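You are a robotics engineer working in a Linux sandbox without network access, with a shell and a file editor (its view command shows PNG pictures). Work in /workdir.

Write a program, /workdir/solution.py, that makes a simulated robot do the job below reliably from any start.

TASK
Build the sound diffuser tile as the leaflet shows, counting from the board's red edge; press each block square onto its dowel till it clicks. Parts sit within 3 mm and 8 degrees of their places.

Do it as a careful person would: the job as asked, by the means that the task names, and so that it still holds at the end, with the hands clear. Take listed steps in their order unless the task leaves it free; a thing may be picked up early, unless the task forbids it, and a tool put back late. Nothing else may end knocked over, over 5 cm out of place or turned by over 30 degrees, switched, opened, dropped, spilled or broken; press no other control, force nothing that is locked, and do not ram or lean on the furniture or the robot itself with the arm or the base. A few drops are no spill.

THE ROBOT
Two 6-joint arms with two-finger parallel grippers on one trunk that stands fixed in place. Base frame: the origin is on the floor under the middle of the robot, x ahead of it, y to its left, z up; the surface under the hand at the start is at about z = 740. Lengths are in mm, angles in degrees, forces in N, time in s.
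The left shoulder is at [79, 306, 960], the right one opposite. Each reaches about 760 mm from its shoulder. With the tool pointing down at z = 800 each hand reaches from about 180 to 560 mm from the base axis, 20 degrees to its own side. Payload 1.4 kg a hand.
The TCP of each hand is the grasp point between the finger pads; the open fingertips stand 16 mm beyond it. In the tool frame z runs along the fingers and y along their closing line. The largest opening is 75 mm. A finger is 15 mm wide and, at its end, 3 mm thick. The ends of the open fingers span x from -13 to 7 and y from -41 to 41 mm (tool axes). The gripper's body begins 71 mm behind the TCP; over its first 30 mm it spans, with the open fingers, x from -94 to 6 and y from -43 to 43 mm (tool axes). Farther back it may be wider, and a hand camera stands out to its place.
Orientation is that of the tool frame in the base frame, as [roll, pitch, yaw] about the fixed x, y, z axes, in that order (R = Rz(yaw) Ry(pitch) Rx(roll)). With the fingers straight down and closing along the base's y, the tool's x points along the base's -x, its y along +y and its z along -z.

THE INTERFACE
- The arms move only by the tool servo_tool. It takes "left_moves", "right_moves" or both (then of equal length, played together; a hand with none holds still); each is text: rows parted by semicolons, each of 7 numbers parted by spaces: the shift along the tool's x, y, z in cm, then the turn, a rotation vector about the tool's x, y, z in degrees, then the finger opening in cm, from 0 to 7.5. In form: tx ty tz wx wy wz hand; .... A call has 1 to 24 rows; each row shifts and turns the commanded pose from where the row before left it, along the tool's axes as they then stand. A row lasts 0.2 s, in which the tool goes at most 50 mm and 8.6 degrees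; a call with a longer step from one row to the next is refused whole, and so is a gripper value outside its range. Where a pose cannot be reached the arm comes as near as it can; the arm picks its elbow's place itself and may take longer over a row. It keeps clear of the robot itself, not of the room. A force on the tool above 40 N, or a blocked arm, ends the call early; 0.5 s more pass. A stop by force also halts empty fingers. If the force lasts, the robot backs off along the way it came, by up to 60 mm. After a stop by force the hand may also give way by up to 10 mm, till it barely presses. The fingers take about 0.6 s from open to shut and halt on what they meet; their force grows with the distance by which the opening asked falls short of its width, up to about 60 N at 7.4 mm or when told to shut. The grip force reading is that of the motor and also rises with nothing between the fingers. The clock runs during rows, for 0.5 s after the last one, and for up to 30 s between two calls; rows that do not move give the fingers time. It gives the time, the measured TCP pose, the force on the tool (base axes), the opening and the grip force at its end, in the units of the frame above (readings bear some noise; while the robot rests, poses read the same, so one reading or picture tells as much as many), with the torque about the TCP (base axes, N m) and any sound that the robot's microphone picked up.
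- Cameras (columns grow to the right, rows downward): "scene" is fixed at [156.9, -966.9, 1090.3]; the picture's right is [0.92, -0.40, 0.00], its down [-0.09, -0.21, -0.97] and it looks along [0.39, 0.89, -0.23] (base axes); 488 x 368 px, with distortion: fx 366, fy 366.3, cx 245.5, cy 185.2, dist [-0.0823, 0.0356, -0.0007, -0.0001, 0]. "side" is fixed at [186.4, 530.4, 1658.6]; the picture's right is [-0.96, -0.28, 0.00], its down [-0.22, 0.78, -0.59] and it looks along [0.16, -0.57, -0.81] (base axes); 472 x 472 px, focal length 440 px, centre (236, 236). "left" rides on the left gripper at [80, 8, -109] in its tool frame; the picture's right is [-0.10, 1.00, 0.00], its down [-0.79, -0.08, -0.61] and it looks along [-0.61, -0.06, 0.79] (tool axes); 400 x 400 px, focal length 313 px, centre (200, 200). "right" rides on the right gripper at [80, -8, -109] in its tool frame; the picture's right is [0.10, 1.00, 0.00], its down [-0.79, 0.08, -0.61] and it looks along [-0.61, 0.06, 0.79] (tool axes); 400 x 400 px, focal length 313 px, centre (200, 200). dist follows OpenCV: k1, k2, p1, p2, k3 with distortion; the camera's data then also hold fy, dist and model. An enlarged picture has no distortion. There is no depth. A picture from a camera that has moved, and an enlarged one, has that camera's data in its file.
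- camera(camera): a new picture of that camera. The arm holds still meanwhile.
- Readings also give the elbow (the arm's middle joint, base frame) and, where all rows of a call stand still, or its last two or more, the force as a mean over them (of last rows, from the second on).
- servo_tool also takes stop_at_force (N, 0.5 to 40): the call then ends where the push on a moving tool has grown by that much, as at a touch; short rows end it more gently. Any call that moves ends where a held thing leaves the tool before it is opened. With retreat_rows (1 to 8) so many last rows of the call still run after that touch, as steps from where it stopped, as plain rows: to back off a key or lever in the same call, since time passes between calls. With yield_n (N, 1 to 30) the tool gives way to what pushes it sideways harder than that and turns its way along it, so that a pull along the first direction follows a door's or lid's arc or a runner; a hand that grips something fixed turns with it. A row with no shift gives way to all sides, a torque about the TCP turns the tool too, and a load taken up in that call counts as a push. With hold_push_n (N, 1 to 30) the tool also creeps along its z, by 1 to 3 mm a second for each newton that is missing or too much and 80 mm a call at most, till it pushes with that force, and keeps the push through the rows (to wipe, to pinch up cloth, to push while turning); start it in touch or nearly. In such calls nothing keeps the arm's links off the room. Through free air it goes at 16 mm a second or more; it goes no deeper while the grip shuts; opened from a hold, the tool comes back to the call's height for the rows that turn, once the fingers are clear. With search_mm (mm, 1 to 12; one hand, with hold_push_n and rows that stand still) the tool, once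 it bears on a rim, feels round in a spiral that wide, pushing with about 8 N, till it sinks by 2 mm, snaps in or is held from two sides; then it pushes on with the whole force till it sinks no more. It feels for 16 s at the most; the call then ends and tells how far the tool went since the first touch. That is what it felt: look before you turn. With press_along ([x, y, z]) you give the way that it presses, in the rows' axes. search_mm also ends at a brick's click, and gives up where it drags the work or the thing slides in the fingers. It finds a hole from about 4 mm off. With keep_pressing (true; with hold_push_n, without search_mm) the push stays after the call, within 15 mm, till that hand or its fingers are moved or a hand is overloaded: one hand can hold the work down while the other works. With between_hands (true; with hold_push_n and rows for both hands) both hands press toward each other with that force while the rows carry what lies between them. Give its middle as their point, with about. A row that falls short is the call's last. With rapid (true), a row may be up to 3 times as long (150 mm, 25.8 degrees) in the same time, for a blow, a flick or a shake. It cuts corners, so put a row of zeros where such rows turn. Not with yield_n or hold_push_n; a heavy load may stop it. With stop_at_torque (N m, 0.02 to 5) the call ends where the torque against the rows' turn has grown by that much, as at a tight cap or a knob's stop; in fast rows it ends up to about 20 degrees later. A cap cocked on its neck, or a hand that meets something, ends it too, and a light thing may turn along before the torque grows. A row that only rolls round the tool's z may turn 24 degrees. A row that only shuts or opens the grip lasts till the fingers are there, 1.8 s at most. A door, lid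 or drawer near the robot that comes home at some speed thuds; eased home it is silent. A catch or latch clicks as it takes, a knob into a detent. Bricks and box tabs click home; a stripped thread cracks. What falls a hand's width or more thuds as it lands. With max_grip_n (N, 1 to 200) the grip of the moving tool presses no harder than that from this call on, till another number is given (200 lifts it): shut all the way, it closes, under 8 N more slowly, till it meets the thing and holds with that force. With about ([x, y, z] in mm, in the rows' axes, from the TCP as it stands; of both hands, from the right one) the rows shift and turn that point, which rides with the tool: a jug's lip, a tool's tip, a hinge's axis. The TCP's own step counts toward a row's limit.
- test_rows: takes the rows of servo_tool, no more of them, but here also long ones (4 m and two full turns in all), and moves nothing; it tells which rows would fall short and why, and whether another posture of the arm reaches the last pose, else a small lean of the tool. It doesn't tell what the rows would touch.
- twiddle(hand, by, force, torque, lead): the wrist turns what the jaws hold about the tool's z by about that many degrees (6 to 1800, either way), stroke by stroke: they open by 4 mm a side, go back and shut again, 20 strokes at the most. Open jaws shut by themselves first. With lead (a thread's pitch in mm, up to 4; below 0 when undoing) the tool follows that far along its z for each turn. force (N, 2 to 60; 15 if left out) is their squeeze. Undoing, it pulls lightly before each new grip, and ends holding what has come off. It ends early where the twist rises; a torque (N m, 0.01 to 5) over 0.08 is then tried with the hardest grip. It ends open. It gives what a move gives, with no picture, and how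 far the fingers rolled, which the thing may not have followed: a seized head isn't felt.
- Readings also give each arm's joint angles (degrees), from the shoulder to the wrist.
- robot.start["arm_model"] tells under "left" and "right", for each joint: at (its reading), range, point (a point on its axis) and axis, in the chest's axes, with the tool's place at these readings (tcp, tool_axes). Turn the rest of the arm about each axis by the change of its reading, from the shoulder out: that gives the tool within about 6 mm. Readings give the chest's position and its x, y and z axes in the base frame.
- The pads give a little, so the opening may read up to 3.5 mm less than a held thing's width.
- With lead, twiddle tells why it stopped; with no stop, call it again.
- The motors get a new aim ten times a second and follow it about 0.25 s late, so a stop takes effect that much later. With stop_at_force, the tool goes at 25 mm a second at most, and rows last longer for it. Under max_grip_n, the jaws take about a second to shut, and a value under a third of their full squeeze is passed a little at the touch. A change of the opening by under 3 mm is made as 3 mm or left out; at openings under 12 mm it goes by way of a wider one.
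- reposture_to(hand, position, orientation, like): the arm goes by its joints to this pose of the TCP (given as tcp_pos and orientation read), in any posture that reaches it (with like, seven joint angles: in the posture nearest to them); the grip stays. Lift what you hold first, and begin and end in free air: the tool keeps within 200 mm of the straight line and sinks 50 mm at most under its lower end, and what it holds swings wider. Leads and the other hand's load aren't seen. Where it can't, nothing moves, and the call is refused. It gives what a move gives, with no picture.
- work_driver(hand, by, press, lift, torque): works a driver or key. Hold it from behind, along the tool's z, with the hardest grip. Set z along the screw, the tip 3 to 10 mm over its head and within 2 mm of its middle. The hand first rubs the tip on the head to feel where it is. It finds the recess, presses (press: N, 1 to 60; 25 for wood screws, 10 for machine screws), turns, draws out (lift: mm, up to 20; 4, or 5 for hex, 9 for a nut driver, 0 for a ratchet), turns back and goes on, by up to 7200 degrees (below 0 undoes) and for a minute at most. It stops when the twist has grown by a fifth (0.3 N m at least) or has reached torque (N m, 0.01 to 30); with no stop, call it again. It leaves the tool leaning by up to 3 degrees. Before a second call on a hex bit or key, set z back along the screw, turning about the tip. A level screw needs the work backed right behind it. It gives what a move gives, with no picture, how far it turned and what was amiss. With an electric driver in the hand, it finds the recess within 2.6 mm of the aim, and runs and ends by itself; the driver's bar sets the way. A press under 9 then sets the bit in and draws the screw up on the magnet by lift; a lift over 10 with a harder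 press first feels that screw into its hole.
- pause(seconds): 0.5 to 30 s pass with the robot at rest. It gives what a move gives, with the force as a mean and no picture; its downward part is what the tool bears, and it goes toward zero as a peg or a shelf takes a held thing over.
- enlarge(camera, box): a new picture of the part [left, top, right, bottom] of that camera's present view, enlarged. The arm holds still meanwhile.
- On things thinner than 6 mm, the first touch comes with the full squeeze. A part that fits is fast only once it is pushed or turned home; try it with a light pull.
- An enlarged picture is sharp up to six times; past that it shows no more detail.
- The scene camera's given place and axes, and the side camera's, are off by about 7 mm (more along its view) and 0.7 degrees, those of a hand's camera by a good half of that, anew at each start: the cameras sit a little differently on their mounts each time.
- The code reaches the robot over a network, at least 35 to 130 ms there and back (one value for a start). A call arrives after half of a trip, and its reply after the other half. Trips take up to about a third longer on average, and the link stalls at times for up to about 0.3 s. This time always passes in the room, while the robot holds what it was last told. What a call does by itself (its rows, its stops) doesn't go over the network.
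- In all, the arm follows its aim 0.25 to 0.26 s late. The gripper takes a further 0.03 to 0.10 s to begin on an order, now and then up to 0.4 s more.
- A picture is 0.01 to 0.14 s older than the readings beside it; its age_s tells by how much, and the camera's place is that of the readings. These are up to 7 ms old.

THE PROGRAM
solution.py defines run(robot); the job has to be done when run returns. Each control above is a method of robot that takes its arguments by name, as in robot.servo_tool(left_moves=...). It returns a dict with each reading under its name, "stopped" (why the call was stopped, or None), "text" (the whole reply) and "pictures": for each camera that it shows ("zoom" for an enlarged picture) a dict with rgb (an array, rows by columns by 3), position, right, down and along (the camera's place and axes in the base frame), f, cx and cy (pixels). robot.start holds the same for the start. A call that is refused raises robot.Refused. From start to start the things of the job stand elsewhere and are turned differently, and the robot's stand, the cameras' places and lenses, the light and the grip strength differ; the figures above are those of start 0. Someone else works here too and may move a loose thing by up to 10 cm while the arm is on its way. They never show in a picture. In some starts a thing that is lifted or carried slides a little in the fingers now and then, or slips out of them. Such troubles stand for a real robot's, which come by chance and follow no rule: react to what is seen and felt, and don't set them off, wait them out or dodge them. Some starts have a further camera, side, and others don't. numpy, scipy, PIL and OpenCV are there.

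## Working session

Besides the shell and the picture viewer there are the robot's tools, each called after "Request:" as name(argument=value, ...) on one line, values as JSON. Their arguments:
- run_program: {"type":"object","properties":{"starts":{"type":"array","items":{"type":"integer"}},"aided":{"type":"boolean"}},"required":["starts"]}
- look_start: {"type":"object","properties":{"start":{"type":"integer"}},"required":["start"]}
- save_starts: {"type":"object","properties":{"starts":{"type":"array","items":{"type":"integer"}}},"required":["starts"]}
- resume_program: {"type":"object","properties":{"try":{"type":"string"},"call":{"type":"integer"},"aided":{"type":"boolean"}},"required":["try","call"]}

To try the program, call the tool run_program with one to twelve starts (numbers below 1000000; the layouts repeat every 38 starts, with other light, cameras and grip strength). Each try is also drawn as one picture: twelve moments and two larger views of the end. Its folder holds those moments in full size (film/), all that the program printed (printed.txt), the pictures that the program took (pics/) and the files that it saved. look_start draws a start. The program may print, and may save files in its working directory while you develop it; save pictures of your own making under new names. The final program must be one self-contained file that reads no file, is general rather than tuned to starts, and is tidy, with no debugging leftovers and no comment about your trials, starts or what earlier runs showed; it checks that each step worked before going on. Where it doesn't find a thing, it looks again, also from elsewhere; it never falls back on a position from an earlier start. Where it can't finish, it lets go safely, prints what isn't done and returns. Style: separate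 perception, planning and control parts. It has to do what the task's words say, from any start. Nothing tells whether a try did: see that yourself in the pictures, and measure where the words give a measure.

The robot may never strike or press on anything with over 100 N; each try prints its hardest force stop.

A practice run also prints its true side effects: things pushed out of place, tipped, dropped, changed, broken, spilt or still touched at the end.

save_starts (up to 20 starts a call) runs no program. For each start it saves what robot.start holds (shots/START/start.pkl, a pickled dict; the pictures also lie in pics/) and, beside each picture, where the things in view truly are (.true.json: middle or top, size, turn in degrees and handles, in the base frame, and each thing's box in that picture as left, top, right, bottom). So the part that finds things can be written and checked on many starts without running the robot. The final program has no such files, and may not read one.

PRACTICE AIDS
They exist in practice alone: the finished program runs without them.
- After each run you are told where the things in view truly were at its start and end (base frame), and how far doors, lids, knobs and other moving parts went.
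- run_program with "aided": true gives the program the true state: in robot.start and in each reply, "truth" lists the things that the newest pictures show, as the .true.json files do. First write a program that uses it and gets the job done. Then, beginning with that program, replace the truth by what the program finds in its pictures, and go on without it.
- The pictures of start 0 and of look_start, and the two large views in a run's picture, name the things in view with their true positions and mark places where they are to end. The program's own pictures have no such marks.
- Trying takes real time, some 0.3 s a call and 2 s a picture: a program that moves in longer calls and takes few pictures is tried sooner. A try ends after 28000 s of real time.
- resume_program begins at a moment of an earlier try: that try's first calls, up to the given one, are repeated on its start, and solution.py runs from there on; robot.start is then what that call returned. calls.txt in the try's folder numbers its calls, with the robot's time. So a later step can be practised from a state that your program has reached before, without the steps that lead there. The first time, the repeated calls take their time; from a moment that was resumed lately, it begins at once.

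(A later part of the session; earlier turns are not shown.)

```bash
cd /workdir; for r in runs/035_*; do echo "== $r"; grep -E "SETBACK|MOVED|NOTE" $r/log.txt | cut -c1-160 | head -12; done; echo; grep -v "^board" runs/035_start322/log.txt | cut -c1-220 | sed -n 1,200p | grep -v "^guess" | tail -60
```

```text
== runs/035_start16
MOVED 112 213.7 beige block [238.0, -197.0, 755.0] 119.0 0
NOTE retake 38 115
SETBACK 222.7 118 the beige block isn't where it was
== runs/035_start27
MOVED 498 935.6 grey block [332.0, 130.0, 887.0] 10.0 5
MOVED 501 945.2 grey block [344.0, 35.0, 928.0] -1.0 0
MOVED 503 947.9 grey block [341.0, 36.0, 876.0] -1.0 0
MOVED 507 954.6 grey block [343.0, 36.0, 859.0] -1.0 0
MOVED 508 956.4 grey block [345.0, 32.0, 832.0] 0.0 0
MOVED 510 959.1 grey block [345.0, 32.0, 824.0] -1.0 0
MOVED 511 962.3 grey block [345.0, 31.0, 814.0] -1.0 0
== runs/035_start311
== runs/035_start322
MOVED 133 245.8 beige block [384.0, -281.0, 79.0] -47.0 76
MOVED 134 246.5 beige block [445.0, -408.0, 20.0] -155.0 87
SETBACK 246.5 134 the block slipped from the right hand
== runs/035_start333
== runs/035_start344
== runs/035_start35
MOVED 149 301.9 orange block [382.0, 202.0, 767.0] 138.0 0
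SETBACK 307.6 153 the orange block isn't where it was
== runs/035_start355
MOVED 393 743.3 grey block [252.0, -53.0, 893.0] -67.0 1
MOVED 394 746.3 grey block [444.0, -183.0, 910.0] -4.0 0
MOVED 396 751.9 grey block [459.0, -75.0, 919.0] -95.0 0
MOVED 398 753.7 grey block [461.0, -70.0, 898.0] -94.0 0
MOVED 401 757.5 grey block [463.0, -70.0, 901.0] -94.0 0
MOVED 403 761.7 grey block [461.0, -69.0, 884.0] -95.0 0
MOVED 404 763.2 grey block [464.0, -68.0, 878.0] -94.0 0
MOVED 408 768.8 grey block [464.0, -70.0, 872.0] -95.0 0
MOVED 410 773.0 grey block [465.0, -70.0, 858.0] -95.0 1
MOVED 411 774.5 grey block [461.0, -72.0, 847.0] -95.0 1
MOVED 414 779.3 grey block [461.0, -72.0, 837.0] -95.0 0
MOVED 415 780.7 grey block [462.0, -71.0, 833.0] -95.0 0
== runs/035_start366
== runs/035_start377
== runs/035_start47
== runs/035_start49

plan pbgobgopo-pbgobg [ 675.  -139.7  872.6] True
TRANSFER 110.8 59 beige block [ 318.1 -101. ] right [59.3 15. ] (0, 1) [89.7 15. ]
   settle 0 [1.6 0.2 1.1] [-0.5 -0.1 -0.3]
   settle 0 [ 0.   0.3 -0.2] [-0.  -0.1  0. ]
   destination tile 351 0.91
   sight [  1.7  -3.2 112.8] tile 295 0.94
   sight [ 0.3 -0.9 17.6] tile 242 0.93
   settle 0 [ 0.3 -0.9 -0.4] [-0.1  0.3  0.1]
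   thread 4.0 [ 0.6  0.6 -0.4]
   pressed 21.0 True [-0.9, -0.5, 19.3] [-0.2  0.2 -0. ]
   HOME
TRANSFER 149.5 79 beige block [ 521.5 -292.9] right [23.4  8. ] (1, 0) [89.7  8. ]
   settle 0 [ 1.1 -0.6  2.6] [-0.3  0.2 -0.8]
   settle 0 [-0.3 -0.   1. ] [ 0.1  0.  -0.3]
   destination tile 316 0.97
   sight [  0.5  -2.5 113.3] tile 236 0.98
   sight [-1.2  2.  36.8] tile 260 0.95
   settle 0 [-1.2 -0.2 -0.2] [0.4 0.1 0.1]
   gate [-2.2  0.  30. ] [ 0.4 -0.3 -6.7]
   sight [-0.5  0.6 19.6] tile 278 0.93
   settle 0 [-0.5  0.6  1.6] [ 0.5 -0.1 -0.4]
   thread 4.0 [-0.6  1.4 -0.2]
   pressed 21.0 True [-2.2, -1.1, 19.8] [0.1 0.1 0.1]
   HOME
TRANSFER 188.8 102 beige block [ 336.4 -389.5] right [55.6 15. ] (2, 3) [89.6 15. ]
   settle 0 [ 0.6 -0.7  1.2] [-0.2  0.2 -0.4]
   settle 0 [-0.2 -0.8  0.4] [ 0.1  0.3 -0.1]
   destination tile 275 0.79
   sight [ -0.8  -2.2 113. ] tile 349 0.91
   sight [ 1.3  0.9 19. ] tile 319 0.76
   settle 2 [-0.8 -0.3 -0.5] [0.6 0.2 0.3]
   thread 4.0 [-0.5  0.2  4. ]
   pressed 21.0 True [0.1, 0.6, 19.6] [-0.2  0.   0. ]
   HOME
TRANSFER 227.5 124 beige block [317.   -0.7] right [-58.1   8. ] (3, 2) [89.8  8. ]
   settle 0 [-0.4  0.1  0.6] [ 0.1 -0.  -0.2]
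   settle 0 [-0.1 -0.8  0.7] [ 0.   0.2 -0.2]
MOVED 133 245.8 beige block [384.0, -281.0, 79.0] -47.0 76
!! 133 245.8 stopped in row 10 (right hand): the held thing left the tool; the commanded pose is now the measured one ['heard: thud, thud, thud, thud', 'stopped in row 10 (right hand): the held thing left the tool; the c
MOVED 134 246.5 beige block [445.0, -408.0, 20.0] -155.0 87
SETBACK 246.5 134 the block slipped from the right hand
```

View /workdir/runs/035_start322/film.png

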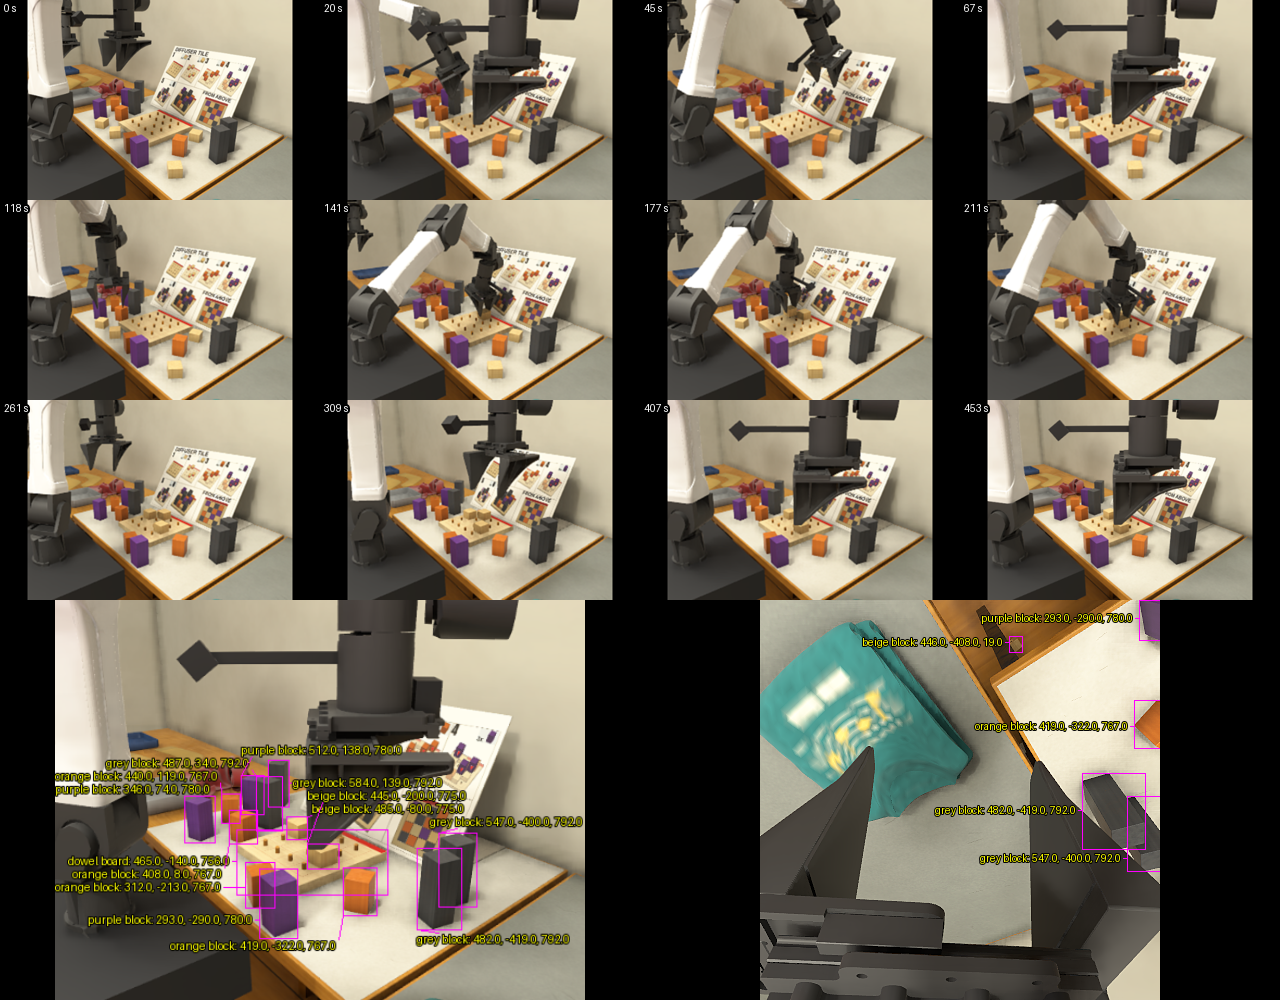

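```bash
cd /workdir && cat src/3_planning.py
```

```text
# ======================================================================================
# Planning
# ======================================================================================

OPENING = 53.0
GRIP_POINT = np.array([-1.0, 0.0, 7.0])  # the middle of the pads' contact, in the tool frame
GRIP_DEPTHS = (8.0, 12.0, 18.0, 26.0)  # of that point under a block's top
TILTS = (-40, -30, -20, -10, 0, 8, 15, 22, 28, 34, 40, 45, 50, 54, 58, 61)  # degrees
FLIP_TILTS = {-40: 50, 50: -40, 54: -36}  # degrees, before and after a quarter turn
BEST_TILT = 15  # degrees: the wrist then stands right over the block
LEAST_GAP, ROOMY_GAP, TRAVEL_GAP = 4.0, 14.0, 20.0
PLATFORM_GUARD = 8.5
LEAST_RESERVE = 2.6  # degrees
PRESS_FORCES = (21.0, 27.0)
QUARTERS = np.radians([0, 90, 180, 270])
DOWN = np.array([0.0, 0.0, -1.0])
DETOUR_COST, CLEARING_COST = 4.0, 9.0
HIGH_POSTURES = np.radians([(-12, -10, 22, 0), (12, -27, 15, 0)])  # of the four middle joints
WALL_GAP = 96.0  # behind the middle of the leaflet

Grip = namedtuple("Grip", "arm tool opening cost blockers")
Site = namedtuple("Site", "room rise pressed")
Transfer = namedtuple("Transfer", "block take put target cell")


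@functools.lru_cache
def hand_shape(opening):
    """The hand as spheres (x, y, z, radius) in the tool frame; most are mere points."""
    points = []
    for level, z in enumerate(np.linspace(FINGER_SECTIONS[0, 0], FINGER_SECTIONS[-1, 0], 40)):
        rear, inner, outer = (np.interp(-z, -FINGER_SECTIONS[:, 0], column)
                              for column in FINGER_SECTIONS.T[1:])
        count = 1 if level % 3 else int((FINGER_FRONT - rear) / 9) + 2  # the slanted edge is densest
        points += itertools.product(np.linspace(rear - 1.5, FINGER_FRONT, count),
                                    np.outer((-1, 1), opening / 2 + np.r_[inner, outer]).flat, [z])
    points += [(x, y, z) for x, y, z in itertools.product(np.linspace(-94, 6, 11),
                                                          np.linspace(-43, 43, 9), (-71, -86, -101))
               if z == -71 or abs(x + 44) > 49 or abs(y) > 42]
    motor = [(-44, 0, z, 34) for z in (-120, -145, -170)]
    camera = [(x, 0, -117, 14) for x in range(0, 70, 15)] + [(86, 0, -122, 20)]
    return np.r_[np.c_[points, np.zeros(len(points))], motor, camera]


def block_shape(block):
    """Points on the surface of a held block, as spheres in the tool frame."""
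    ticks = [np.linspace(-side / 2, side / 2, int(side / 12) + 2) for side in block.size]
    points = np.array(list(itertools.product(*ticks)))
    points = points[np.any(abs(points) > block.size / 2 - 0.1, axis=1)]
    return np.c_[transform(block.local, points), np.zeros(len(points))]


def placed_shape(tool, shape):
    return np.c_[transform(tool, shape[:, :3]), shape[:, 3]]


def grip_pose(point, yaw, tilt, cant):
    rotation = rot_z(yaw) @ rot_x(np.radians(cant)) @ tool_rotation(0.0, np.radians(tilt))
    return make_pose(point - rotation @ GRIP_POINT, rotation)


def pinches(block, pose, skew):
    """Where fingers that close on a level line, skew to the faces, can pinch a block at this pose:
    the point, the tool's yaw, the point's depth under the surface and the opening needed."""
    inner, up = np.array([0, 0, min(block.size[2] / 2 - 10, 15)]), pose[2, :3]
    middle, standing = transform(pose, inner), abs(up[2]) > 0.9
    top = middle[2] + np.min((block.size / 2 - inner * np.sign(up)) / (abs(up) + 1e-9))
    lines = pose[:3, :2].T if standing else [np.cross(pose[:3, 2], DOWN)]
    for line, turn, depth in itertools.product(lines, (skew, skew + np.pi), GRIP_DEPTHS):
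        yaw = np.arctan2(-line[0], line[1]) + turn
        wider = BLOCK_WIDTH * max(0.0, abs(rot_z(yaw)[:, 1] @ pose[:3, :2]).sum() - 1)
        if top - depth > foot_of(pose, block.size) + 17 and (standing or depth > 1.3 * wider):
            yield np.r_[middle[:2], top - depth], yaw, depth, OPENING + round(wider)


def heading(tool):
    """The yaw and tilt of a tool whose closing line is level."""
    yaw = np.arctan2(-tool[0, 1], tool[1, 1])
    return yaw, np.arctan2(tool[:2, 2] @ (np.cos(yaw), np.sin(yaw)), -tool[2, 2])


def bearing(arm, point):
    return np.arctan2(point[1] - arm.foot[1, 3], point[0] - arm.foot[0, 3])


def pushing_aim(arm, tool, force):
    """The aim at which the tool, stopped at this pose, pushes down with that force."""
    joints = arm.joints_for(raised(tool, -FLEX * force))
    return joints + arm.lead(joints, transform(tool, GRIP_POINT), force * DOWN)


def squared_in_fingers(local):
    """Where closing fingers bring a block, in the tool frame."""
    return shifted(aligned(local, (0, 1, 0)), (0, -local[1, 3], 0))


def entry_gates(scene, cell):
    """Where a block on its way down to the cell passes its neighbours' top edges, as shifts from
    its seat in the board's axes. It keeps as far from each edge as taller neighbours let it."""
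    beside = [(cell_point(block.cell)[:2] - cell_point(cell)[:2], block.size[2])
              for block in scene.blocks if block.cell and max(abs(np.subtract(block.cell, cell))) == 1]
    shifts = np.array(list(itertools.product(np.arange(-2.5, 2.6, 0.25), repeat=2)))
    gates = []
    for level in sorted({height for _, height in beside}, reverse=True):
        risk = 0.01 * np.sum(shifts ** 2, axis=1)
        for place, height in beside:
            gap = np.max(abs(shifts - place), axis=1) - BLOCK_WIDTH
            risk += np.exp(-gap / 1.5) if height == level else (height > level) * (gap < 0.7)
        gates.append(np.r_[shifts[np.argmin(risk)], level])
    return gates


class Room:
    """Obstacles, as boxes (pose, size) under names."""
    FAR = 40.0

    def __init__(self, boxes):
        self.names = list(boxes)
        self.poses = np.array([pose for pose, _ in boxes.values()])
        self.halves = np.array([size for _, size in boxes.values()]) / 2
        self.extents = np.einsum("mij,mj->mi", abs(self.poses[:, :3, :3]), self.halves)

    def gaps(self, spheres):
        """The distance from the spheres to each box, up to FAR; below zero where they overlap."""
        low = np.min(spheres[:, :3] - spheres[:, 3:], axis=0) - self.FAR
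        high = np.max(spheres[:, :3] + spheres[:, 3:], axis=0) + self.FAR
        middles = self.poses[:, :3, 3]
        near = np.all((middles + self.extents > low) & (middles - self.extents < high), axis=1)
        local = (spheres[:, :3] - middles[near, None]) @ self.poses[near, :3, :3]
        beyond = abs(local) - self.halves[near, None]
        distances = np.linalg.norm(np.maximum(beyond, 0), axis=2) + np.minimum(beyond.max(axis=2), 0)
        gaps = np.full(len(self.names), self.FAR)
        gaps[near] = np.min(distances - spheres[:, 3], axis=1, initial=self.FAR)
        return gaps


def platform_gap(arm, joints, opening):
    """How far the hand is, by its readings, from where the robot keeps it off its platform."""
    hand = placed_shape(arm.links(joints)[-1], hand_shape(opening))
    return Room({"platform": PLATFORM}).gaps(hand)[0] - PLATFORM_GUARD


class Planner:
    """Finds free ways and viewpoints for the arms in the scene as it is known."""

    def __init__(self, scene):
        self.scene = scene

    def room(self, without=()):
        scene = self.scene
        boxes = {"table": (make_pose((500, 0, TABLE_Z - 50)), (2000, 2000, 100)),
                 "unknown": (make_pose((500, 0, TABLE_Z)), (2000, 2000, 2 * BLOCK_HEIGHTS["grey"])),
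                 "platform": PLATFORM}
        for arm in scene.arms.values():
            boxes[arm] = (arm.foot, (110, 110, 220))
        if scene.board:
            field = 3 * PITCH + 2 * DOWEL_RADIUS
            boxes["dowels"] = (scene.board.local, (field, field, BOARD_SIZE[2] + 2 * DOWEL_HEIGHT))
        if scene.leaflet:
            boxes["stand"] = (scene.leaflet.local @ make_pose((0, 0, -60)), (300, 297, 120))
            boxes["wall"] = (make_pose(scene.leaflet.local[:3, 3] + (WALL_GAP + 100, 0, 0)),
                             (200, 2000, 2000))
        elif scene.board:
            boxes["stand"] = (make_pose(scene.board.local[:3, 3] + (170, 0, 0), rot_y(LEAFLET_LEAN)),
                              (100, 600, 2 * LEAFLET_SIZE[1]))
        for body in scene.bodies:
            if not isinstance(body.carrier, ArmModel):
                boxes[body] = (body.pose(), body.size)
        return Room({name: box for name, box in boxes.items() if name not in without})

    def shape(self, arm, opening):
        load = self.scene.load(arm)
        return np.r_[hand_shape(BLOCK_WIDTH), block_shape(load)] if load else hand_shape(opening)

    def free_height(self, arm, tool, opening):
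        """How far to rise from this pose to be clear for travel. Only to clear known things does
        the arm go to the end of its reach."""
        shape, height = self.shape(arm, opening), 0.0
        for room, reserve in ((self.room(without=("unknown",)), 1.0), (self.room(), 4.0)):
            while (height < 180 and arm.reaches(raised(tool, height + 8), reserve)
                   and room.gaps(placed_shape(raised(tool, height), shape)).min() < TRAVEL_GAP + 4):
                height += 8
        return height

    def route(self, arm, start, goal, opening):
        """Postures that lead from start to goal over the obstacles, or None."""
        room, shape = self.room(), self.shape(arm, opening)

        def gaps(joints):
            return np.r_[room.gaps(placed_shape(arm.true_tool(joints), shape)),
                         platform_gap(arm, joints, opening or BLOCK_WIDTH)]

        def free(a, b, needed):
            count = int(np.degrees(abs(b - a) @ (1, 1, 1, 0.6, 0.4, 0.3)) / 2) + 2
            return all(np.all(gaps(joints) >= needed) for joints in np.linspace(a, b, count))

        def lifted(joints, needed):
            """The posture itself, and those reached from it on the way to a high posture."""
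            postures = [joints + share * np.r_[0, high - joints[1:5], 0]
                        for share, high in itertools.product((0.2, 0.45, 0.7, 1), HIGH_POSTURES)]
            return [joints] + [posture for posture in postures if free(joints, posture, needed)]

        for gap in (TRAVEL_GAP, 2 * LEAST_GAP, 1.0):
            needed = np.minimum(np.minimum(gaps(start), gaps(goal)) - 2, gap)
            if free(start, goal, needed):
                return [goal]
            ways = [(start, first, second, goal) for first, second in
                    itertools.product(lifted(start, needed), lifted(goal, needed))]
            for way in sorted(ways, key=lambda way: np.linalg.norm(np.diff(way, axis=0), axis=1).sum()):
                if free(way[1], way[2], needed):
                    return [b for a, b in zip(way, way[1:]) if b is not a]
        return None

    def viewpoint(self, arm, target, distance, yaw, tilt):
        """A free posture from which the camera sees the target, as near as may be to the
        wished distance and heading, or None."""
        room, shape = self.room(), self.shape(arm, FULL_OPENING)
        sight = rot_y(np.radians(-21))[:, 2]  # the middle of the view ahead of the fingers
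        changes = itertools.product((0, 25, -25, 50, -50, 80, -80, 120, 170),
                                    (0, 20, -20, 45, -45, 80, -80),
                                    (0, -8, 8, -16, 16, -25, 25, -35, 35, 45))
        for farther, turn, lean in sorted(changes, key=lambda c: np.abs(c) @ (0.3, 0.6, 1)):
            rotation = tool_rotation(yaw + np.radians(turn), tilt + np.radians(lean))
            tool = make_pose(target - rotation @ (arm.mount[:3, 3] + (distance + farther) * sight),
                             rotation)
            if (distance + farther > 170 and arm.reaches(tool, 4.0)
                    and room.gaps(placed_shape(tool, shape)).min() > TRAVEL_GAP
                    and platform_gap(arm, arm.joints_for(tool), FULL_OPENING) > LEAST_GAP):
                return arm.joints_for(tool)
        return None


class Sequencer:
    """Chooses which block goes where next, by which arm and with which grip."""

    def __init__(self, scene, planner):
        self.scene, self.planner = scene, planner
        self.failed = []  # the transfers that went wrong since a block last clicked home
        corners = transform(scene.board.local, box_corners(BOARD_SIZE) * 0.8)
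        known = np.r_[corners, [block.local[:3, 3] for block in scene.blocks]]
        self.table = cv2.convexHull(known[:, :2].astype(np.float32))

    def setbacks(self, thing):
        """How many of the failed transfers were of this block, or to this cell."""
        return sum(thing in (transfer.block, transfer.cell) for transfer in self.failed)

    def distrust(self, arm, tool):
        """A cost that grows with the likeness of a grip to those that failed."""
        grips = [transfer.take or transfer.put for transfer in self.failed]
        return sum(2 * np.exp(-np.sum((to_step(inverse(grip.tool) @ tool) / spread(30, 20)) ** 2))
                   for grip in grips if grip.arm is arm)

    def site(self, block, pose, pressed):
        foot = foot_of(pose, block.size)
        rise = 22 + max([DOWEL_HEIGHT] + [
            top_of(other.pose(), other.size) - foot for other in self.scene.resting
            if other is not block and np.linalg.norm((other.pose() - pose)[:2, 3]) < 72])
        return Site(self.planner.room((block, "unknown", pressed and "dowels")), rise, pressed)

    def judge(self, arm, tool, opening, site, grace=0.0):
        """The grip at this tool pose, with the loose blocks in its way, or None. The limits
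        on gaps and on the joints' reserve are eased by grace."""
        room, rise, pressed = site
        reserve = arm.reserve(tool)
        if reserve < LEAST_RESERVE - grace or not arm.reaches(raised(tool, rise), LEAST_RESERVE - grace):
            return None
        gaps = room.gaps(placed_shape(tool, hand_shape(opening)))
        blockers = [name for name, gap in zip(room.names, gaps) if gap < LEAST_GAP - grace]
        if not all(name in self.scene.loose for name in blockers):
            return None
        if any(platform_gap(arm, pushing_aim(arm, tool, force), opening) < LEAST_GAP - grace
               for force in ((0, 10, *PRESS_FORCES) if pressed else (0,))):
            return None
        tight = np.maximum(ROOMY_GAP - gaps[gaps >= LEAST_GAP - grace], 0) / (ROOMY_GAP - LEAST_GAP)
        cost = np.sum(tight ** 2 + tight ** 8) + ramp(reserve, 12.0, 0.0) + CLEARING_COST * len(blockers)
        cost += ((np.degrees(heading(tool)[1]) - BEST_TILT) / 35) ** 2 + self.distrust(arm, tool)
        if pressed:
            lead = arm.lead(arm.joints_for(tool), tool[:3, 3], PRESS_FORCES[0] * DOWN)
            cost += (np.degrees(np.linalg.norm(lead[3:])) / 9) ** 4
        return Grip(arm, tool, opening, cost, blockers)

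    def all_grips(self, block, pose, pressed=False, tilts=TILTS, skew=0, cant=0, short=0):
        """The grips of the block at this pose, each with its key (arm, tilt, depth). They are
        skew to its faces and canted sideways by so many degrees, and so far short of its middle."""
        site = self.site(block, pose, pressed)
        for arm, tilt, (point, yaw, depth, opening) in itertools.product(
                self.scene.arms.values(), tilts, pinches(block, pose, np.radians(skew))):
            tool = grip_pose(point - short * rot_z(yaw)[:, 0], yaw, tilt, cant)
            grip = self.judge(arm, tool, opening, site)
            if grip:
                shallow = min(GRIP_DEPTHS[-1], block.size[2] - 18) - depth
                extra = shallow / 25 + (skew / 12) ** 2 + (cant / 6) ** 2 + (short / 6) ** 2
                yield (arm, tilt, depth), grip._replace(cost=grip.cost + extra)

    @staticmethod
    def best_by_key(grips):
        return dict(sorted(grips, key=lambda entry: -entry[1].cost))

    def grips(self, block, pose, pressed=False):
        return self.best_by_key(self.all_grips(block, pose, pressed))

    def rough_grips(self, block):
        """Grips that will do to fetch a block from the end of the arm's reach."""
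        ways = itertools.product((0, 10, -10, 20, -20, 30, -30), (0, 7, -7, 13, -13), (0, 6, 11))
        return self.best_by_key(entry for way in ways for entry in
                                self.all_grips(block, block.local, False, TILTS[-4:], *way))

    @staticmethod
    def pair(takes, puts):
        """The cost and the two ends of the best grip that serves at both."""
        return min(((takes[key].cost + puts[key].cost, takes[key], puts[key])
                    for key in takes if key in puts), key=lambda option: option[0],
                   default=(np.inf, None, None))

    @staticmethod
    def cheapest(grips):
        return min(grips.values(), key=lambda grip: grip.cost, default=Grip(None, None, 0, 1e3, []))

    def spots(self, block, reserved, lying=False):
        """Free places on the table, roomiest first, out of the reserved grips' way."""
        radius = np.hypot(BLOCK_WIDTH, max(BLOCK_WIDTH, lying * block.size[2])) / 2
        room = self.planner.room(without=(block, "unknown", "table"))
        hands = [placed_shape(grip.tool, hand_shape(grip.opening)) for grip in reserved]
        others = [other.pose()[:2, 3] for other in self.scene.resting if other is not block]
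        left, near, width, depth = cv2.boundingRect(self.table)
        found = []
        for x, y in itertools.product(range(left, left + width, 10), range(near, near + depth, 10)):
            if cv2.pointPolygonTest(self.table, (x, y), False) < 0:
                continue
            column = Room({block: (make_pose((x, y, TABLE_Z)), 2 * np.r_[radius, radius, block.size[2]])})
            axis = np.array([(x, y, TABLE_Z + z, radius) for z in np.linspace(0, block.size[2], 4)])
            gap = room.gaps(axis).min()
            if gap > 10 and all(column.gaps(hand)[0] > ROOMY_GAP for hand in hands):
                space = min([130] + [np.hypot(*(other - (x, y))) for other in others])
                found.append(((130 - space) / 30 + (Room.FAR - gap) / 30, np.array([x, y], float)))
        chosen = []
        for crowding, spot in sorted(found, key=lambda entry: entry[0]):
            if len(chosen) < 24 and all(np.hypot(*(spot - other)) > 45 for _, other in chosen):
                chosen.append((crowding, spot))
        return chosen

    def detour(self, block, takes, seats, reserved):
        """A transfer to a place on the table from which the block can go on, or None."""
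        best = (np.inf, None)
        for (crowding, spot), yaw in itertools.product(self.spots(block, reserved), (0, 30, 60)):
            if crowding + self.cheapest(takes).cost >= best[0] - 1:
                break
            target = make_pose(np.r_[spot, TABLE_Z + block.size[2] / 2], rot_z(np.radians(yaw)))
            there = {key: grip for key, grip in self.grips(block, target).items() if not grip.blockers}
            cost, take, put = self.pair(takes, there)
            onward = self.pair(there, seats)[0] - self.cheapest(seats).cost if seats else 0.0
            if cost + crowding + min(onward, 3 * DETOUR_COST) < best[0]:
                best = (cost + crowding + min(onward, 3 * DETOUR_COST),
                        Transfer(block, take, put, target, None))
        return best[1]

    def set_downs(self, block, arm, local, tilt):
        """The free grips of this tilt, best first, that set a block held so down on the table."""
        lying, puts = abs((tool_rotation(0.0, tilt) @ local[:3, :3])[2, 2]) < 0.7, []
        for (crowding, spot), yaw in itertools.product(self.spots(block, (), lying), range(0, 360, 20)):
            rotation = tool_rotation(np.radians(yaw), tilt) @ local[:3, :3]
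            target = resting_pose(make_pose(np.r_[spot, TABLE_Z], rotation), block.size)
            tool = target @ inverse(local)
            put = arm.reaches(tool, LEAST_RESERVE) and self.judge(
                arm, tool, OPENING, self.site(block, target, False), 2.5)
            if put and not put.blockers:
                puts.append(put._replace(cost=put.cost + crowding))
        return sorted(puts, key=lambda put: put.cost)

    def flips(self, block, pose):
        """Grips, best first, each with the tilt that then turns the block toward upright."""
        found = []
        for (_, tilt, _), grip in self.all_grips(block, pose, tilts=FLIP_TILTS):
            after = np.radians(FLIP_TILTS[tilt])
            turned = tool_rotation(0.0, after) @ (inverse(grip.tool) @ pose)[:3, :3]
            if turned[2, 2] > pose[2, 2] + 0.4:
                found.append((grip, after))
        return sorted(found, key=lambda flip: flip[0].cost)

    def righting(self, block):
        """A transfer that brings a fallen block a step nearer to standing on the table: it is
        turned by a quarter, or else laid where that can be done. None if there is no way."""
        def promising(pose):
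            return pose[2, 2] > 0.9 or any(not grip.blockers for grip, _ in self.flips(block, pose))

        plain = sorted((self.grips(block, block.local) or self.rough_grips(block)).values(),
                       key=lambda grip: grip.cost)
        options = self.flips(block, block.local)[:6] + [(grip, heading(grip.tool)[1]) for grip in plain[:6]]
        for take, tilt in sorted(options, key=lambda option: len(option[0].blockers)):
            local = squared_in_fingers(inverse(take.tool) @ block.local)
            put = next((put for put in self.set_downs(block, take.arm, local, tilt)
                        if promising(put.tool @ local)), None)
            transfer = put and self.unblocked(Transfer(block, take, put, put.tool @ local, None))
            if transfer:
                return transfer
        return None

    def unblocked(self, transfer, reserved=(), tried=()):
        """The transfer itself, or one that first takes a block out of its way, or None."""
        if transfer is None:
            return None
        blockers = transfer.take.blockers + transfer.put.blockers
        if not blockers:
            return transfer
        reserved, tried = (*reserved, transfer.take, transfer.put), (*tried, transfer.block)
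        for block in sorted(blockers, key=lambda block: -block.size[2]):
            takes = {key: grip for key, grip in self.grips(block, block.local).items()
                     if block.upright and not set(grip.blockers) & set(tried)}
            clearing = self.unblocked(self.detour(block, takes, None, reserved), reserved, tried)
            if clearing:
                return clearing
        return None

    def next_transfer(self, kind, cells):
        """The next move toward filling these cells with blocks of this kind, or None."""
        for block in self.scene.loose:
            transfer = not block.upright and self.righting(block)
            if transfer:
                return transfer
        blocks = [block for block in self.scene.loose if block.kind == kind and block.upright]
        if not blocks:
            return None
        takes = {block: self.grips(block, block.local) for block in blocks}
        seats = {cell: self.grips(Block(kind, make_pose()), self.scene.board.seat(cell, kind), True)
                 for cell in cells}
        direct, costs = {}, {}
        for block, cell in itertools.product(blocks, cells):
            direct[block, cell] = self.pair(takes[block], seats[cell])
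            round_about = (self.cheapest(takes[block]).cost + self.cheapest(seats[cell]).cost
                           + DETOUR_COST * (1 + block.detours ** 2 / 2))
            costs[block, cell] = min(direct[block, cell][0], round_about)
        for cell in sorted(cells, key=lambda cell: (self.setbacks(cell) // 2, -self.farness(cell))):
            def total(block):
                later = [other for other in cells if other != cell]
                rest = min(sum(min(costs[pair], 20) for pair in zip(order, later)) for order in
                           itertools.permutations(other for other in blocks if other is not block))
                return costs[block, cell] + 0.6 * rest + 2 * self.setbacks(block)

            for block in sorted(blocks, key=total) if seats[cell] else ():
                cost, take, put = direct[block, cell]
                transfer = None
                if cost > costs[block, cell]:
                    transfer = self.unblocked(
                        self.detour(block, takes[block] or self.rough_grips(block), seats[cell],
                                    [self.cheapest(seats[cell])]))
                if take and not transfer:
                    transfer = self.unblocked(
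                        Transfer(block, take, put, self.scene.board.seat(cell, kind), cell))
                if transfer:
                    return transfer
        return None

    def delivery(self, block, planned):
        """Where the held block can go as it now sits in the fingers: to the planned place if
        there is one, else onto a free spot of the table. None if there is no such place."""
        arm = block.carrier
        if planned:
            if planned.cell:
                seat = self.scene.board.seat(planned.cell, block.kind)
                targets = [seat @ make_pose(rotation=rot_z(turn)) for turn in QUARTERS]
            else:
                targets = [resting_pose(planned.put.tool @ block.local, block.size)]
            site = self.site(block, targets[0], bool(planned.cell))
            puts = [self.judge(arm, target @ inverse(block.local), OPENING, site, 2.5)
                    for target in targets]
            puts = [put for put in puts if put and not put.blockers]
            if puts:
                put = min(puts, key=lambda put: put.cost)
                return Transfer(block, None, put, put.tool @ block.local, planned.cell)
        for turn in QUARTERS[[0, 1, 3, 2]]:
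            top = rot_y(turn) @ block.local[:3, 2]
            tilt = np.arctan2(-top[0], -top[2])
            puts = self.set_downs(block, arm, block.local, tilt) if top[2] < -0.3 else []
            if puts:
                return Transfer(block, None, puts[0], puts[0].tool @ block.local, None)
        return None

    def farness(self, cell):
        """Far cells are filled first: the hand has to lean over the near ones to reach them."""
        point = transform(self.scene.board.local, cell_point(cell))
        return min(np.hypot(*(point - arm.foot[:3, 3])[:2]) for arm in self.scene.arms.values())
```

```bash
cd /workdir && ls runs/035_start322/dump | sed -n 35,60p | tr '\n' ' '; sed -n 124,138p runs/035_start322/calls.txt; grep -E "^guess" runs/035_start322/log.txt | tail -3; cat dev/t2e.py
```

```text
035_before.pkl 036_before.pkl 037_before.pkl 038_before.pkl 039_before.pkl 040_before.pkl 041_before.pkl 042_before.pkl 043_before.pkl 044_hint.pkl 045_hint.pkl 046_hint.pkl 047_hint.pkl 048_stuck.pkl 049_before.pkl 050_before.pkl 051_before.pkl 052_before.pkl 053_before.pkl 054_before.pkl 055_before.pkl 056_before.pkl 057_before.pkl 058_before.pkl 059_before.pkl 124 227.5 s servo_tool
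125 233.4 s servo_tool
126 233.4 s camera
127 234.8 s servo_tool
128 236.8 s servo_tool
129 236.9 s camera
130 239.0 s servo_tool
131 240.2 s servo_tool
132 242.8 s servo_tool
133 245.8 s servo_tool
134 246.5 s reposture_to
135 247.3 s servo_tool
136 248.7 s servo_tool
137 249.5 s servo_tool
138 251.3 s servo_tool
guess beige [221.7 148.3] 0.21 [ -0.5 915.2]
guess beige [ 206.6 -132.4] 0.1 [ -0.3 765.1]
guess beige [193.4 178.3] 0.26 [  0.3 839.5]
# offline sequencer with each layout's measured arm errors
import sys; sys.path.insert(0,'/workdir'); sys.path.insert(0,'/workdir/dev')
from t2 import *
ERR=pickle.load(open('dev/errors.pkl','rb')); ERR.pop(25,None)
for s in map(int,sys.argv[1:]):
    sc=scene_of(s%38)
    e=ERR.get(s%38 if s<38 else sorted(ERR)[(s*7+s//38*3)%len(ERR)])
    if e:
        for k,a in sc.arms.items(): a.errors=e[k].copy()
    pl=Planner(sc); sq=Sequencer(sc,pl); out=[]; t0=time.time(); tm=0
    for n in range(40):
        todo=[c for c in sc.plan if not any(b.cell==c for b in sc.blocks)]
        if not todo: break
        kind=min((sc.plan[c] for c in todo),key=BLOCK_HEIGHTS.get)
        t1=time.time(); t=sq.next_transfer(kind,[c for c in todo if sc.plan[c]==kind]); tm=max(tm,time.time()-t1)
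        if t is None: out.append('FAIL '+kind+str([b.local[:2,3] for b in sc.loose if b.kind==kind])); break
        out.append(('' if t.cell else '*')+t.block.kind[0]+t.take.arm.side[0].upper()+'%.0f'%np.degrees(heading(t.take.tool)[1]))
        if t.cell: sc.assign(t.block,sc.board,inverse(sc.board.local)@t.target); t.block.cell=t.cell
        else: t.block.local=t.target; t.block.detours+=1
    print(s,len(out),' '.join(o for o in out if o[0] in '*F'),'t%.0f/%.1f'%(time.time()-t0,tm),flush=True)
```

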